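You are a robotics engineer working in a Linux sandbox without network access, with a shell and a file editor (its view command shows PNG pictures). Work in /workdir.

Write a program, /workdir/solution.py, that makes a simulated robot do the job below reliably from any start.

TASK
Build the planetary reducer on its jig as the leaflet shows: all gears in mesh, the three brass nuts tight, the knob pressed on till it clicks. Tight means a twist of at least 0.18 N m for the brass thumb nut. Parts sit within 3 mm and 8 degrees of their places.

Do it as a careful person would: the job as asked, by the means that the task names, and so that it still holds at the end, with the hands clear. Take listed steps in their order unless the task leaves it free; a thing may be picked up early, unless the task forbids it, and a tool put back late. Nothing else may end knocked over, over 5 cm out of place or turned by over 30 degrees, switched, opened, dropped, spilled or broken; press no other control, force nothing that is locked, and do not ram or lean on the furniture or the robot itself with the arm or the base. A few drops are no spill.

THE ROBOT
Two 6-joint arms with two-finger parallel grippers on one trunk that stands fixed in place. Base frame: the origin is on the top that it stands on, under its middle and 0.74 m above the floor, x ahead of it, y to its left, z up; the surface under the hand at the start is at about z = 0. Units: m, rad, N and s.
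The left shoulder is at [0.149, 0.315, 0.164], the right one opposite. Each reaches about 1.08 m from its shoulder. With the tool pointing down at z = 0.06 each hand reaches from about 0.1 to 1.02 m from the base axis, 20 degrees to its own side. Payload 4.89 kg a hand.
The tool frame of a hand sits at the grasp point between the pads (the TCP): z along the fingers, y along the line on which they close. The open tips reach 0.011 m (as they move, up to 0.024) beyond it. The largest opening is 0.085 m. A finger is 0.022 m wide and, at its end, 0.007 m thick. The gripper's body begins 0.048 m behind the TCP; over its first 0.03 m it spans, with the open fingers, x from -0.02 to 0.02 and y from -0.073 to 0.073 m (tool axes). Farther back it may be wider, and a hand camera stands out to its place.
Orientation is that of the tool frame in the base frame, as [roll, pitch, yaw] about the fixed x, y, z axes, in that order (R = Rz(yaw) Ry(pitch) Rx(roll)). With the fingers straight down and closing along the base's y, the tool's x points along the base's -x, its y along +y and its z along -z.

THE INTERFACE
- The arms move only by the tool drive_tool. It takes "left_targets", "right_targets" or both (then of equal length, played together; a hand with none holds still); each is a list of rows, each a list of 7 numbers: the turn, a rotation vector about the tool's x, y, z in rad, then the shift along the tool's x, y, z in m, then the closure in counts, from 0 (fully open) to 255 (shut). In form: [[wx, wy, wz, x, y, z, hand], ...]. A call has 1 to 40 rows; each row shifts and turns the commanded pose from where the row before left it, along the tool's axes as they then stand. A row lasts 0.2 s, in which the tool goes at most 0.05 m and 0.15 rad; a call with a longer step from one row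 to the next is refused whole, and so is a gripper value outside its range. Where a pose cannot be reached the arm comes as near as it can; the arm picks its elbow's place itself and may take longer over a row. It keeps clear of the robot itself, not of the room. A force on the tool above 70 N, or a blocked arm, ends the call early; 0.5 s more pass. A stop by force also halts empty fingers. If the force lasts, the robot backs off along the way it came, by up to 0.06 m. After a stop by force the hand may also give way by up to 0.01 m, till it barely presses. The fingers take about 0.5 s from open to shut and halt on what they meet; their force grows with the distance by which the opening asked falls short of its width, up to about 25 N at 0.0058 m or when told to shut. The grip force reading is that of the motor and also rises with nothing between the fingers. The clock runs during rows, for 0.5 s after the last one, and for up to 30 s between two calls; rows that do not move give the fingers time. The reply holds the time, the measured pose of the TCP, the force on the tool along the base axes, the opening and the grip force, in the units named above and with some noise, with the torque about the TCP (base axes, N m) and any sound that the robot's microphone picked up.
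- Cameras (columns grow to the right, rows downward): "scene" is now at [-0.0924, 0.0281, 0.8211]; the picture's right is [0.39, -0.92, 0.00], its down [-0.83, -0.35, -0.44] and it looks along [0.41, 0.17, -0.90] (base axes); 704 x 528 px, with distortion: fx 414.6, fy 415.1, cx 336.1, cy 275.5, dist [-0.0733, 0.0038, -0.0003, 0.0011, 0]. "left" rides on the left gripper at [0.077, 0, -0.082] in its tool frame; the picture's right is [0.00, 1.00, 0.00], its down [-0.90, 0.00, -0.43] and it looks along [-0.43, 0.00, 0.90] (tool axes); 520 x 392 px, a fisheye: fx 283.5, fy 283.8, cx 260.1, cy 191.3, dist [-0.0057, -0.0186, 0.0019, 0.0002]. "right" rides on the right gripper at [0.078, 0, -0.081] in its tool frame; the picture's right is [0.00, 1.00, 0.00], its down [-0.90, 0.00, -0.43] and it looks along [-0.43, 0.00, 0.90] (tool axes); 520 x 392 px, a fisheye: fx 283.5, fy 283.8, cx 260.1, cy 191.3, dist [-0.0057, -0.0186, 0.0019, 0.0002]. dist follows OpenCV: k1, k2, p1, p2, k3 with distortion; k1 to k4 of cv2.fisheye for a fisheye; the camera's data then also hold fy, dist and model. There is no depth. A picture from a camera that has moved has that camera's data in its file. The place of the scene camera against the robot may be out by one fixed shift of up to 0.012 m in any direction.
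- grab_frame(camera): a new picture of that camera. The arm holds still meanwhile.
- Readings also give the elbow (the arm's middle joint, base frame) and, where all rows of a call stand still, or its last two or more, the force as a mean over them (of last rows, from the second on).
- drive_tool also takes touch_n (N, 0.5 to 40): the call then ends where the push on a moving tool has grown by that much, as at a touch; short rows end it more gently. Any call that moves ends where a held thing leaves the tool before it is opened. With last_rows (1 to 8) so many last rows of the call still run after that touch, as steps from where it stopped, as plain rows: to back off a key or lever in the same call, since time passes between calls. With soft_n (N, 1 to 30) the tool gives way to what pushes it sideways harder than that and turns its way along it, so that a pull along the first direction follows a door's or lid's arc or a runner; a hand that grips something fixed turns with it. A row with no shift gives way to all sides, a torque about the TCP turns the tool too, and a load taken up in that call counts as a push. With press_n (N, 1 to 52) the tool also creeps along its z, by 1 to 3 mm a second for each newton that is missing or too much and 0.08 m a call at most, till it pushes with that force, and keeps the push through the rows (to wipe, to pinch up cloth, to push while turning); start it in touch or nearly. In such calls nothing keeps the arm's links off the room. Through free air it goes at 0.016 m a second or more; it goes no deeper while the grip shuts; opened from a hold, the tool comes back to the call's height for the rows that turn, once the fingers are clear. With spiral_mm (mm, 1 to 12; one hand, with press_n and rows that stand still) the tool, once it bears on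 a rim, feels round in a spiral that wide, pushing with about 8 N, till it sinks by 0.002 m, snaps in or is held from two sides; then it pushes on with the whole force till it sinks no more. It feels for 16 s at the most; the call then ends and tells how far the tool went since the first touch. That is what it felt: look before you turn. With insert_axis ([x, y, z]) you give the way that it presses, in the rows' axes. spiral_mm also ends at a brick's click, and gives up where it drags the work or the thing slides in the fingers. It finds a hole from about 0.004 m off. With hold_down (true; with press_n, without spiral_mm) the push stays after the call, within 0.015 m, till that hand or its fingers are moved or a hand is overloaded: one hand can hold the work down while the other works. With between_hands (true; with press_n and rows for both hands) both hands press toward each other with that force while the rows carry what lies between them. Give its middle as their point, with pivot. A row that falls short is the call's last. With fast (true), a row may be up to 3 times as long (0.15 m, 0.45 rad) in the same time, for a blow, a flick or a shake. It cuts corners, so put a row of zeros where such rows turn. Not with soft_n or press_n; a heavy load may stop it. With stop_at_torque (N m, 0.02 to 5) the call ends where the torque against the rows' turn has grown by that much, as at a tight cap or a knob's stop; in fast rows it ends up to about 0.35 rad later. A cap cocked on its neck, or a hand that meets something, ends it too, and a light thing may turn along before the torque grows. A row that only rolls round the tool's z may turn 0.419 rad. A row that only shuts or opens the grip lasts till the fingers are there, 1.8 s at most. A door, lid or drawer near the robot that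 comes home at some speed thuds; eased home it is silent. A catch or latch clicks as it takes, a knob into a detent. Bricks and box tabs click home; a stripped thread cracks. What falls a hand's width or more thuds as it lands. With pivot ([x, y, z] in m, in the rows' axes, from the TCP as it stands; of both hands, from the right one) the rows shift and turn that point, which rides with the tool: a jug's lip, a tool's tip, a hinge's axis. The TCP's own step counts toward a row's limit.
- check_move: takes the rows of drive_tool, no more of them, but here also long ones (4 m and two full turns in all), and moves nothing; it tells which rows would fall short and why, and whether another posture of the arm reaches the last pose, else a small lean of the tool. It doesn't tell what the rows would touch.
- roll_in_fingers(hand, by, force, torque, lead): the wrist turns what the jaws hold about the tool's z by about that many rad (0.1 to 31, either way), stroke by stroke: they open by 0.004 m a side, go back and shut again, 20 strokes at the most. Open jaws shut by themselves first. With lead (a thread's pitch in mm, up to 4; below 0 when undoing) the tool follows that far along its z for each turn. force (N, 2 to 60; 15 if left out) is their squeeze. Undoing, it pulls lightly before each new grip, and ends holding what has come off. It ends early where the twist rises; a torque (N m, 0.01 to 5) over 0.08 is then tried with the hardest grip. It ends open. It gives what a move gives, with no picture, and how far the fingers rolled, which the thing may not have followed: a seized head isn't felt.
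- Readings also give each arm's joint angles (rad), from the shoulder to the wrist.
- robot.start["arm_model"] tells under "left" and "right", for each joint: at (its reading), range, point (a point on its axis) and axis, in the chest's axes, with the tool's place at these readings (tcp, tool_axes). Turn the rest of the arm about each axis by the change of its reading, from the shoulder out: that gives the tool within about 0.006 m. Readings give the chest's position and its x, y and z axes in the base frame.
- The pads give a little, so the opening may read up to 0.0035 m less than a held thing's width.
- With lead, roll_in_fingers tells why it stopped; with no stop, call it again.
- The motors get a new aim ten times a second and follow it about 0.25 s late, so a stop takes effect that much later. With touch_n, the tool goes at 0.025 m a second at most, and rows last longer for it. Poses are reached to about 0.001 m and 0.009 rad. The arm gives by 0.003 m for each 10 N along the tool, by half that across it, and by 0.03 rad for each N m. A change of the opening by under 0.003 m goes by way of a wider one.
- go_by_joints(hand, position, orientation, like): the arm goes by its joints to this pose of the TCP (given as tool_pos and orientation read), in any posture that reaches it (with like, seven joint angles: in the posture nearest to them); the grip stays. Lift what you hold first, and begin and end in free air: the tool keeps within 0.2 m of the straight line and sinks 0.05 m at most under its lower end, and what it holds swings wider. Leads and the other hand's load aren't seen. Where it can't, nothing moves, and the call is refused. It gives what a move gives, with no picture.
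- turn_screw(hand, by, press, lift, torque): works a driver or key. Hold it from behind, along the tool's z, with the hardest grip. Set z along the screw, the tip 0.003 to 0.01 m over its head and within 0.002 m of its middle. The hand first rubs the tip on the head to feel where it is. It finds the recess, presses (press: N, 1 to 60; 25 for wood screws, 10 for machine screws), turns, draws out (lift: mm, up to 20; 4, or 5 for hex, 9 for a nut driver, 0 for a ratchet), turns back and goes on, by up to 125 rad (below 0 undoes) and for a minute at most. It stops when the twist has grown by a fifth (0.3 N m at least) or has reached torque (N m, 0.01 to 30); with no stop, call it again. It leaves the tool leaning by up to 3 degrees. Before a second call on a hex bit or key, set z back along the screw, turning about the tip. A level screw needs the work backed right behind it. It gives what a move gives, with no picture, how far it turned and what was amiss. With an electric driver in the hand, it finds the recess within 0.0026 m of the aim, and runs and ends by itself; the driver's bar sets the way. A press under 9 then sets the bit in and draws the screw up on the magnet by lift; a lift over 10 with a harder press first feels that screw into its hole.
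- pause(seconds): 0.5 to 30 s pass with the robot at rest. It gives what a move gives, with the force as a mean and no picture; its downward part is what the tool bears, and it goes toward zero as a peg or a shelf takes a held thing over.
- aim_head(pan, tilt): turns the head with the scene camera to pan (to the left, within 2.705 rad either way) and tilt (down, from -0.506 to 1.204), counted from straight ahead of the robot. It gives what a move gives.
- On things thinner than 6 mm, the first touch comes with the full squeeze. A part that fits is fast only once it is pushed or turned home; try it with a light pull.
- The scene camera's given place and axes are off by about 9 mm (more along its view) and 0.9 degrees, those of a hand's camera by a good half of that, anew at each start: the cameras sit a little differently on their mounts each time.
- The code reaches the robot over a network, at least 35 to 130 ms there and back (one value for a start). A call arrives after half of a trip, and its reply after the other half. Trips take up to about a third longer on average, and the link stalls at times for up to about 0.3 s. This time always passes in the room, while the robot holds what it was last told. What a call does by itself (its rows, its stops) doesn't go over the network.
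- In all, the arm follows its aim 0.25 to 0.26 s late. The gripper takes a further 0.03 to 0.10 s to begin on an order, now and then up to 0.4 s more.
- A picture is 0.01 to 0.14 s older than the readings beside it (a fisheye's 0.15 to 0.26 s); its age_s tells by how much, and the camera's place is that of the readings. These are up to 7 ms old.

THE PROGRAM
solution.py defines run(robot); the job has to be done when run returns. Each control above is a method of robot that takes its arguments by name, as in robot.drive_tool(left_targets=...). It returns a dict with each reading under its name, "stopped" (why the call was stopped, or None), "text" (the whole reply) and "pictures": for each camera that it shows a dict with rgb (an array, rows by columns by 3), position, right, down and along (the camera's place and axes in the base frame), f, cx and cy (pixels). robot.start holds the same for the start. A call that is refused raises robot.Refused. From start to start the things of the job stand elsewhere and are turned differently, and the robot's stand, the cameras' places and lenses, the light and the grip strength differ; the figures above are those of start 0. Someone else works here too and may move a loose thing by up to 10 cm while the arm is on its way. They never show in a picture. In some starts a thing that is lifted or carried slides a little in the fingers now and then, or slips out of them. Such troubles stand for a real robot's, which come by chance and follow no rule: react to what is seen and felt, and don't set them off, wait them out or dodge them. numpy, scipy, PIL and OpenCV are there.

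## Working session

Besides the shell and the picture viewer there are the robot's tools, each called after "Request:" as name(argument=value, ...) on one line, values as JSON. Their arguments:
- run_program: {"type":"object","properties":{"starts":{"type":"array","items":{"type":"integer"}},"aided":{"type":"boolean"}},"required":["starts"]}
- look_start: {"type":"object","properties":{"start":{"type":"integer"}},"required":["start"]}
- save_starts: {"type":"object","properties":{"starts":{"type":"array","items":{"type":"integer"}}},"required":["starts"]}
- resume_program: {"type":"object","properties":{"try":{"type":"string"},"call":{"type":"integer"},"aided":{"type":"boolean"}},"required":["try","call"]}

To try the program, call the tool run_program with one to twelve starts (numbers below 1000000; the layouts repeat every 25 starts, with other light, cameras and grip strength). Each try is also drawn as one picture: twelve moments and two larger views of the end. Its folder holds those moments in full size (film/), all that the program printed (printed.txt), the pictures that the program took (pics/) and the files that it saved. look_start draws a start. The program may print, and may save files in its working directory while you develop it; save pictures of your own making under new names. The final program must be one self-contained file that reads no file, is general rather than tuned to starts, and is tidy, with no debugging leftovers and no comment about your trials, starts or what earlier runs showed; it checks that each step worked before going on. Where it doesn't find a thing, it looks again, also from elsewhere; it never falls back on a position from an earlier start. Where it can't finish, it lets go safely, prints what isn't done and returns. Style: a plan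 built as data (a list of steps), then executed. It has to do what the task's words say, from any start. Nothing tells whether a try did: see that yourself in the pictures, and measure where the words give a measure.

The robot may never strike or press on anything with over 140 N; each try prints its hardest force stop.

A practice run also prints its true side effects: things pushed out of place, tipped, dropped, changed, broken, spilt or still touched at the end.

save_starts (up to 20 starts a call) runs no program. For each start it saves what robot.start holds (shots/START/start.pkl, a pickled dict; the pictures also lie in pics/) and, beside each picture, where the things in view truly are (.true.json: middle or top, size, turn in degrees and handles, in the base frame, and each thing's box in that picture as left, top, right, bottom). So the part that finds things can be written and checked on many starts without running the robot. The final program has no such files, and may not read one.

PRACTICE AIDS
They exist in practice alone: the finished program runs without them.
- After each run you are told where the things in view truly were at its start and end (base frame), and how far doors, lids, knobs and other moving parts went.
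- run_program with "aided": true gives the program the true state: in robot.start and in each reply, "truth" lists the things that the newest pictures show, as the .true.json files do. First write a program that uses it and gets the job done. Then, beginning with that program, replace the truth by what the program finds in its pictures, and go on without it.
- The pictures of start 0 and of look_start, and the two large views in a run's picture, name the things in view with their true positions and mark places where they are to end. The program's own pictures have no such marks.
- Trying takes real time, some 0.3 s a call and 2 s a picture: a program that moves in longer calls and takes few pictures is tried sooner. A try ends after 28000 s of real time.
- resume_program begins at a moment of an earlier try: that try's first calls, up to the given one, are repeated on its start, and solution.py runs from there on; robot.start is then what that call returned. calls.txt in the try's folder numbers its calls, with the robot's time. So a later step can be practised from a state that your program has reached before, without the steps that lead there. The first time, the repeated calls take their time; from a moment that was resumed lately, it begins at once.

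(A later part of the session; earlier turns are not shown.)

```bash
cd /workdir; cat dev/lib.py dev/sal.py dev/e2.py dev/e7.py dev/e8.py dev/e3.py dev/ed.py dev/lg dev/py; ls runs | tail -30; ls /tmp/bash_jobs.* | wc -l; df -h /workdir | tail -1
```

```text
import glob,json,os,pickle,sys,time
from PIL import Image
from mont import mont
for _f in sorted(glob.glob('/workdir/dev/src/*.py')): exec(compile(open(_f).read(),_f,'exec'))
_C=np.array([[0,1,0],[-0.9036,0,-0.4284],[-0.4284,0,0.9036]])
def loadpic(path):
    p=json.load(open(path.replace('.png','.json'))); p['rgb']=np.array(Image.open(path).convert('RGB')); return p
def mkview(path,mount=np.zeros(6),width=OPEN):
    p=loadpic(path); A=np.array([p['right'],p['down'],p['along']]); R=Rotation.from_matrix(A.T@_C).as_matrix()
    tool=Pose(np.array(p['position'])-R@CAMERA_IN_TOOL,R); b=hand_balls(width); b[:,:3]=tool.apply(b[:,:3])
    v=View(p,mount,tool,b); v.path=path; return v
def overlay(v,items,k=4,half=None,g=0.6,size=380,centre=None):
    pts=[];cols=[]
    for it in items:
        try: t=v.trace(it[0],it[1],1.5,*it[2:])
        except Trouble: continue
        pts.append(t.pixels-t.offset[:,None]*t.normals); cols+=[((0,255,255) if o else (255,0,255)) if w>0.5 and abs(d)<0.9 else (255,0,0) for w,d,o in zip(t.weight,t.offset,t.outline)]
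    if not pts: return cv2.resize(v.picture['rgb'],(size,size))
    pts=np.vstack(pts); c=(pts.min(0)+pts.max(0))/2; half=half or (pts.max(0)-pts.min(0)).max()/2+10; k=size/2/half
    M=np.array([[k,0,size/2-k*c[0]],[0,k,size/2-k*c[1]]])
    im=cv2.warpAffine((255*(v.rgb/255)**g).astype(np.uint8),M,(size,size),flags=cv2.INTER_CUBIC)
    for p,col in zip(pts,cols): cv2.circle(im,tuple(np.round((p*k+M[:,2])*16).astype(int)),12,col,-1,cv2.LINE_AA,4)
    return im
def contours(views,shape,pose):
    """per (z, radius band) estimate of dr, dz"""
    rows=[]
    for v in views:
        t=v.trace(shape,pose,3)
        e=np.array([np.argmin(norm(shape.rims[:,:3]-q)) for q in t.points]); on=norm(shape.rims[e,:3]-t.points)<1e-9
        out=np.cross(np.c_[shape.rims[e,3:5],np.zeros(len(e))],UP)
        P=pose.apply(t.points); b=v.project(P)
        jr=((v.project(P+out@pose.R.T*1e-3)-b)*t.normals).sum(1); jz=((v.project(P+pose.R[:,2]*1e-3)-b)*t.normals).sum(1)
        rows.append(np.c_[t.points[:,2],norm(t.points[:,:2]),jr,jz,t.offset,t.weight,t.outline][on])
    return np.vstack(rows)
def report(rows,bands):
    for z in np.unique(rows[:,0]):
        for a,b in zip(bands[:-1],bands[1:]):
            m=rows[(rows[:,0]==z)&(rows[:,1]>=a/1000)&(rows[:,1]<b/1000)&(rows[:,5]>0.5)]
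            if len(m)>15:
                s=least_squares(lambda x:np.r_[m[:,2:4]@x-m[:,4],0.3*x],[0,0],loss='cauchy',f_scale=0.3)
                print(f'   z={z*1000:.1f} r {a}-{b}: n={len(m)} grow {s.x[0]:+.2f} dz {s.x[1]:+.2f} res {np.median(np.abs(s.fun)):.2f}')
from scipy.spatial import cKDTree
def tune(make,x0,sets,freedom=None,rounds=4,prior=2.0):
    """sets: list of [views,pose,mount or None]; x in mm"""
    freedom=ON_BENCH if freedom is None else freedom
    x=np.array(x0,float)
    for r in range(rounds):
        S=make(*x/1000); data=[]
        for s in sets:
            s[1]=fit(s[0],S,s[1],freedom,mount=s[2]).pose
            for v in s[0]: data.append((v,s[1],v.trace(S,s[1],3 if r<2 else 1.5),s))
        def res(S2):
            out=[]
            for v,pose,t,_ in data:
                pts,px,nm,o=v.edges(S2,pose)
                base=t.pixels-t.offset[:,None]*t.normals
                d,i=cKDTree(np.c_[px,nm*3]).query(np.c_[base,t.normals*3])
                out.append(np.where(d<2,((px[i]-base)*nm[i]).sum(1)*np.sign((nm[i]*t.normals).sum(1)),0))
            return np.concatenate(out)
        Jm=np.array([(res(make(*(x+0.2*e)/1000))-res(make(*(x-0.2*e)/1000)))/0.4 for e in np.eye(len(x))]).T
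        cols=[]
        for s in sets:
            for k in np.flatnonzero(np.r_[freedom,np.ones(6)*(s[2] is not None)]):
                c=[]
                for v,pose,t,s2 in data:
                    if s2 is not s: c.append(np.zeros(len(t.points))); continue
                    e=np.zeros(12); e[k]=1e-4; b=v.project(pose.apply(t.points))
                    if s[2] is not None: v.set_mount(s[2]+e[6:])
                    c.append(((v.project(Pose(pose.p+e[:3],turned(e[3:6])@pose.R).apply(t.points))-b)*t.normals).sum(1)*10)
                    if s[2] is not None: v.set_mount(s[2])
                cols.append(np.concatenate(c))
        A=np.c_[Jm,np.array(cols).T]; y=np.concatenate([t.offset for _,_,t,_ in data]); w=np.sqrt(np.concatenate([t.weight*np.where(t.outline,1,.4) for _,_,t,_ in data]))
        s=least_squares(lambda u:np.r_[w*(A@u-y),u/prior],np.zeros(A.shape[1]),loss='cauchy',f_scale=0.4 if r>1 else 1)
        x+=s.x[:len(x)]; print(np.round(x,2),'med',np.median(np.abs(s.fun)).round(3))
    return make(*x/1000)

def loadviews(path,mounts=None):
    out=[]
    for tag,hand,pic,p,R,balls in pickle.load(open(path,'rb')):
        v=View(pic,(mounts or {}).get(hand,np.zeros(6)),Pose(p,R),balls); v.tag,v.hand=tag,hand; out.append(v)
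    return out
def save(name,ims,cols):
    ims=list(ims); h=max(i.shape[0] for i in ims); w=max(i.shape[1] for i in ims); rows=-(-len(ims)//cols)
    out=np.zeros((rows*h,cols*w,3),np.uint8)
    for k,i in enumerate(ims):
        if i.ndim==2: i=np.dstack([i]*3)
        out[k//cols*h:k//cols*h+i.shape[0],k%cols*w:k%cols*w+i.shape[1]]=i
    Image.fromarray(out).save(f'/workdir/v/{name}.png')
def gam(a,g=0.6): return (255*(np.clip(a,0,255)/255)**g).astype(np.uint8)
def crop(v,P,half=0.06,size=300,g=0.55):
    c=v.project(np.array([P]))[0]; h=half/norm(np.array(P)-v.camera.p)*v.picture['f']; k=size/2/h
    return cv2.warpAffine(gam(v.rgb,g),np.array([[k,0,size/2-k*c[0]],[0,k,size/2-k*c[1]]]),(size,size),flags=cv2.INTER_CUBIC)
NAMES={'bearing housing':'housing','ball bearing':'bearing','output carrier':'output carrier','middle carrier':'middle carrier','sun gear':'sun','reducer cover':'cover','ring gear':'ring','planet gear':'planet','input knob':'knob','brass thumb nut':'nut'}
def truth(k):
    T={}
    for f in glob.glob(f'/workdir/shots/{k}/pics/*.true.json'):
        for t in json.load(open(f))['things']:
            c=np.array(t.get('centre') or t.get('top')); T[(t['name'],tuple(np.round(c,3)))]=t
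    return T
def drawmap(bench,k=1):
    im=np.where(bench.unknown[...,None],np.where(bench.tall[...,None]<0,[120,40,40],[60,60,60]),[200,220,200]).astype(np.uint8); im=np.ascontiguousarray(im[::-1,::-1]); H,W=im.shape[:2]
    if bench.jig is not None: im[(bench.jig_gap(GRID)<0)[::-1,::-1]]=(0,0,120)
    for p in bench.parts:
        r,c=((p.middle[:2]-CORNER)/CELL); c,r=int(W-1-c),int(H-1-r); col=(0,120,0) if p.merit>SURE else (255,0,255)
        cv2.circle(im,(c,r),int(p.face[2]/CELL),col,1); 
        if p.merit>SURE: cv2.putText(im,p.kind[:3],(c-10,r+4),0,0.4,(200,0,0),1)
    return im[60:,60:]
def closeups(path='/workdir/runs/010_start7/close.pkl'):
    G={}
    for kind,p,hand,m,pic,tp,tR,balls in pickle.load(open(path,'rb')):
        v=View(pic,m,Pose(tp,tR),balls); v.hand=hand; v.mount=m; G.setdefault((kind,*np.round(p[:2],3).tolist()),[]).append(v)
    return G
def loadstate(path):
    import io,zlib,base64
    class U(pickle.Unpickler):
        def persistent_load(s,k): return None if k in('None','ROBOT') else SHAPES[k[6:]] if k.startswith('shape:') else globals()[k]
    n,obj=U(io.BytesIO(zlib.decompress(base64.b64decode(open('/workdir/runs/'+path).read().split('\n')[1])))).load()
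    b=obj[0].bench; b.tall=b.signed_distance(b.tall_mask); b.update(); return obj
def note(*a): pass
def pics(run,hand='right'): return sorted(glob.glob(f'/workdir/runs/{run}/pics/*_{hand}.png'))
import re
def runviews(run,B=None):
    """call number -> View (mount, bias from a checkpoint of that run)"""
    L=open(f'/workdir/runs/{run}/log.txt').read().split('\n')
    if B is None: B=loadstate(run+'/'+os.path.basename(sorted(glob.glob(f'/workdir/runs/{run}/state_*'))[0]))[0]
    last={}; out={}; shots={'left':[],'right':[]}; step=None; kind=None
    for i,l in enumerate(L):
        if '# STEP' in l: step=int(l.split()[2])
        m=re.search(r' p\[(.*?)\] o\[(.*?)\].* w([0-9.]+)',l)
        if m and not l.startswith(' '):
            h='left' if 'left' in l.split(' p[')[0] else 'right'
            last[h]=(Pose(np.array([float(x) for x in m.group(1).split()])/1000+getattr(B,h).bias,Rotation.from_euler('xyz',np.radians([float(x) for x in m.group(2).split()])).as_matrix()),float(m.group(3)))
        m=re.match(r'(\d+) pic (left|right)',l)
        if m: shots[m.group(2)].append((int(m.group(1)),last.get(m.group(2)),step,L[i+1]))
    class Lazy(dict):
        def __getitem__(s,n):
            h,path,(tool,w),step,nxt=dict.__getitem__(s,n); b=hand_balls(w); b[:,:3]=tool.apply(b[:,:3])
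            v=View(loadpic(path),getattr(B,h).mount,tool,b); v.hand,v.width,v.step,v.next=h,w,step,nxt; return v
    out=Lazy()
    for h in shots:
        for (n,t,step,nxt),path in zip(shots[h],pics(run,h)[-len(shots[h]):] if shots[h] else []): out[n]=(h,path,t,step,nxt)
    return B,out
def at_call(run,call=None):
    """Builder with the bench of the step's checkpoint and the arms as at this call (default: first TROUBLE)"""
    L=open(f'/workdir/runs/{run}/log.txt').read().split('\n'); last={}; step=0; grip=None
    for l in L:
        if '# STEP' in l: step=int(l.split()[2])
        if call is None and 'TROUBLE' in l and 'clear way' in l: break
        m=re.search(r' p\[(.*?)\] o\[(.*?)\].* w([0-9.]+)',l)
        if m and not l.startswith(' '):
            if call is not None and int(l.split()[0])>call: break
            last['left' if 'left' in l.split(' p[')[0] else 'right']=m
    B=loadstate(f'{run}/state_{step}.b64')[0]
    for h,m in last.items():
        a=getattr(B,h); a.at=a.aim=Pose(np.array([float(x) for x in m.group(1).split()])/1000+a.bias,Rotation.from_euler('xyz',np.radians([float(x) for x in m.group(2).split()])).as_matrix())
        a.width=float(m.group(3)); q=a.chain.inverse([a.at],margin=0); a.q=q if q is not None else a.q
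    return B,step
def upgrade(B):
    if not hasattr(B.bench,'stack'): B.bench.stack=B.__dict__.pop('stack'); B.bench.sought=None; B.astray=None; B.failed=[]; B.bench.__dict__.pop('stack_top',None)
    return B
_ls=loadstate
def loadstate(path):
    o=_ls(path); upgrade(o[0]); return o
from lib import *
import lib
def events(run):
    L=open(f'/workdir/runs/{run}/log.txt').read().split('\n'); B,V=runviews(run); pics=[]; out=[]; step=0
    for l in L:
        if '# STEP' in l: step=int(l.split()[2])
        m=re.match(r'(\d+) pic',l)
        if m: pics.append(int(m.group(1)))
        m=re.match(r'\s+# located ([a-z ]+) \[(.*?)\] (\S+) (\S+) (\S+)(?: \[(.*?)\] \[(.*?)\])?',l)
        if m:
            e=lambda:0; e.run,e.step,e.kind,e.place,e.span,e.top,e.support=run,step,m[1],np.array(eval(m[2])),float(m[3]),float(m[4]),float(m[5]); e.calls=pics[-3:]; e.V=V
            e.p,e.axis=(np.array(m[i].split(),float) if m[i] else None for i in (6,7)); out.append(e)
    return out
def setup(e):
    B=loadstate(f'{e.run}/state_{e.step}.b64')[0]; return B,[e.V[n] for n in e.calls]
def pick(k,i,run='028'): return events(f'{run}_start{k}')[i]
if __name__=='__main__':
    ims=[]
    for k in (2,11,9,10,12,6):
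        E=events(f'028_start{k}'); print(k,[(i,e.step,e.kind[:4],e.span,e.support) for i,e in enumerate(E)][:22])
    for k,i in eval(sys.argv[1]):
        e=pick(k,i); B,vs=setup(e); ims+=[crop(v,e.place+[0,0,0.035],0.09,260) for v in vs]
    save('a',ims,6)
from lib import *
import lib
lib.note=lambda *a: print('   ',*a)
def fake(arm):
    def play(poses,**o):
        st=[a.inverse()@b for a,b in zip([arm.aim]+poses,poses)]; q=arm.chain.inverse(poses,margin=0)
        print('   play',arm.name,len(poses),'max step %.3f %.3f'%(max(norm(s.p) for s in st),max(Rotation.from_matrix(s.R).magnitude() for s in st)),'gaps',arm.gaps(q).min(0).round(3),'zmax %.2f'%max(p.p[2] for p in poses))
        arm.at=arm.aim=poses[-1]; arm.q=q[-1:]
    arm.play=play
if __name__=='__main__':
  for k,hand,kind in ((2,'right','output carrier'),(6,'left','ring'),(11,'left','ring'),(12,'left','ring')):
    B,step=at_call(f'027_start{k}'); a=getattr(B,hand); fake(B.left); fake(B.right)
    part=min((p for p in B.bench.parts if p.kind==kind),key=lambda p:norm((p.pose.p-a.at.p)[:2]))
    B.bench.take_away(part); B.kind,B.grip,B.holder=kind,GRIPS[kind],a
    B.held=a.at.inverse()@Pose.level(*part.pose.p[:2],0.045,part.pose.yaw); a.cargo=filled(SHAPES[kind],B.held)
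    t=time.time(); spot=next(B.free_spots(a)); goal=spot@B.held.inverse(); print(k,spot.p.round(3),'tilt',round(spot.tilt,2),'%.1fs'%(time.time()-t))
    try: a.go(goal.shifted(HOVER*UP),[goal.shifted(0.003*UP)],B.bench.jig)
    except Trouble as e: print(e)
    print('   %.1fs'%(time.time()-t))
  B,step=at_call('027_start8',49); fake(B.left); fake(B.right); print(8,B.right.q.round(2),B.right.chain.low.round(2),B.right.chain.high.round(2))
  B.right.look=B.left.look=lambda: 1
  t=time.time(); B.look_at(np.array([0.41,0.43,0]),0.05,0.3); print('   %.1fs'%(time.time()-t))
from e2 import *
B,step=at_call('027_start10',10**6); fake(B.left); fake(B.right)
part=Part('output carrier',Pose(np.array([0.18584,0.51295,0.00416]),tipped(np.radians(43.1),np.arctan2(0.0439,-0.682))),1.0,True); B.bench.confirm(part)
def pick(arm,part,hold):
    g=part.pose@hold.pose; arm.width=hold.grip.clear; arm.go(backed(g,HOVER),[g],part); arm.play([g.shifted(LIFT*UP)])
    B.kind,B.grip,B.held,B.holder=part.kind,hold.grip,hold.pose.inverse(),arm; arm.cargo=filled(SHAPES[part.kind],B.held); B.bench.take_away(part)
    print('laid',B.laid_down().tilt)
B.pick=pick; B.measure=lambda a:1
for a in (B.left,B.right): a.settle=lambda *x,**k:False; a.set_opening=lambda w:1
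t=time.time(); B.relay(part); print(time.time()-t)
from sal import *
def run(e,verbose=False):
    B,vs=setup(e); place=e.place
    things=B.bench.built()+[(SHAPES[p.kind],p.pose) for p in B.bench.sure_parts() if norm(p.middle-place)<e.span+0.05 and p.kind!=e.kind]
    rows=[]; lib.note=lambda *a: rows.append(a)
    c=place-[e.span,e.span,0]; t=time.time(); f=locate(vs,e.kind,c,c+[2*e.span,2*e.span,e.top],things)
    best=max(range(len(rows)),key=lambda i:rows[i][1]) if rows else -1
    print(e.run[4:],e.kind[:7],e.span,'was',e.support,'now %.2f'%f.support,*([f.pose.p.round(3),f.pose.R[:,2].round(2)] if f.pose else []),'rank',best,'/',len(rows),'%.0fs'%(time.time()-t),flush=True)
    if verbose:
        for r in rows: print('    ',round(r[1],2),r[2].round(3),r[3].round(2),round(r[4],2))
    return B,vs,f,things
if __name__=='__main__':
    ims=[]
    for a in eval(sys.argv[1]):
        e=pick(*a); B,vs,f,things=run(e,len(sys.argv)>3)
        if f.pose: ims+=[overlay(v,[(SHAPES[e.kind],f.pose,things)],size=260) for v in vs]
    save(sys.argv[2],ims,6)
import glob,re,collections,sys,numpy as np
A=collections.defaultdict(list);Bq=collections.defaultdict(list);C=collections.defaultdict(list);S=collections.defaultdict(list)
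for f in sum((sorted(glob.glob(f'/workdir/runs/{r}*/log.txt')) for r in sys.argv[1:]),[]):
    n=0;kind=None;yaw=0;lean=0;felt=0
    for l in open(f):
        m=re.search(r' o\[(.*?)\]',l)
        if m and 'left' not in l[:30]: o=[float(x) for x in m.group(1).split()]; yaw=np.radians(o[2]); lean=abs(o[1])
        if m and 'left' in l[:30]: lean=99
        if '# grip' in l: kind=re.search(r'grip ([a-z ]+?) [0-9]',l).group(1); n=0;felt=0
        if '# felt' in l: felt+=1
        if '# in hand' in l and lean<3:
            w=l.split(); d=[float(x) for x in re.findall(r'\[(.*?)\]',l)[0].split()]; n+=1
            if n<=2: S[kind].append(float(w[3]))
            if w[5]=='True' and n==1: A[kind].append(d)
            if w[5]=='True' and n==2: Bq[kind].append(d)
        if '# in [' in l:
            d=np.array([float(x) for x in re.findall(r'\[(.*?)\]',l)[0].split()]); c,s=np.cos(yaw),np.sin(yaw)
            C[kind].append([c*d[0]+s*d[1],s*d[0]-c*d[1],d[2]])
f=lambda a:'n%2d '%len(a)+' '.join('%+.2f±%.2f'%(m,s) for m,s in zip(np.median(a,0),np.std(a,0))) if a else ''
for k in A: print('%-15s lift %s | pres %s | in %s | sup %.2f min %.2f'%(k,f(A[k]),f(Bq[k]),f(C[k]),np.median(S[k]),min(S[k])))
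import re
def sub(f,a,b,n=1):
    s=open(f).read(); assert s.count(a)>=1,(f,a); assert n==0 or s.count(a)==n,(f,a,s.count(a)); open(f,'w').write(s.replace(a,b))
def between(f,a,b,new):
    s=open(f).read(); i=s.index(a); j=s.index(b,i) if b else len(s); open(f,'w').write(s[:i]+new+s[j:])
#!/bin/bash
# lg [run-prefix] [from-pattern] [maxlines]: compact log
d=$(ls -d /workdir/runs/${1:-0}* | tail -1); sed -n "/${2:-.}/,\$p" $d/log.txt | grep -v ' pic ' | sed 's/  */ /g; s/{right: /{/; s/o\[-\?1[78][0-9.]* /o[/; s/soft_n: 20/S/; s/touch_n: /t/; s/press_n: /P/' | head -${3:-60} | cut -c1-${4:-230}
#!/bin/bash
cd /workdir/dev; PYTHONPATH=/workdir/dev:$PYTHONPATH PYTHONDONTWRITEBYTECODE=1 python3 "$@"
020_start7
021_start7
022_start7
023_start0
023_start1
023_start2
023_start3
023_start7
023_start9
024_start1
025_start1
026_start1
027_start0
027_start10
027_start11
027_start12
027_start2
027_start3
027_start4
027_start5
027_start6
027_start7
027_start8
027_start9
028_start10
028_start11
028_start12
028_start2
028_start6
028_start9
1
/dev/vda        252G  2.5G   79G   4% /
```

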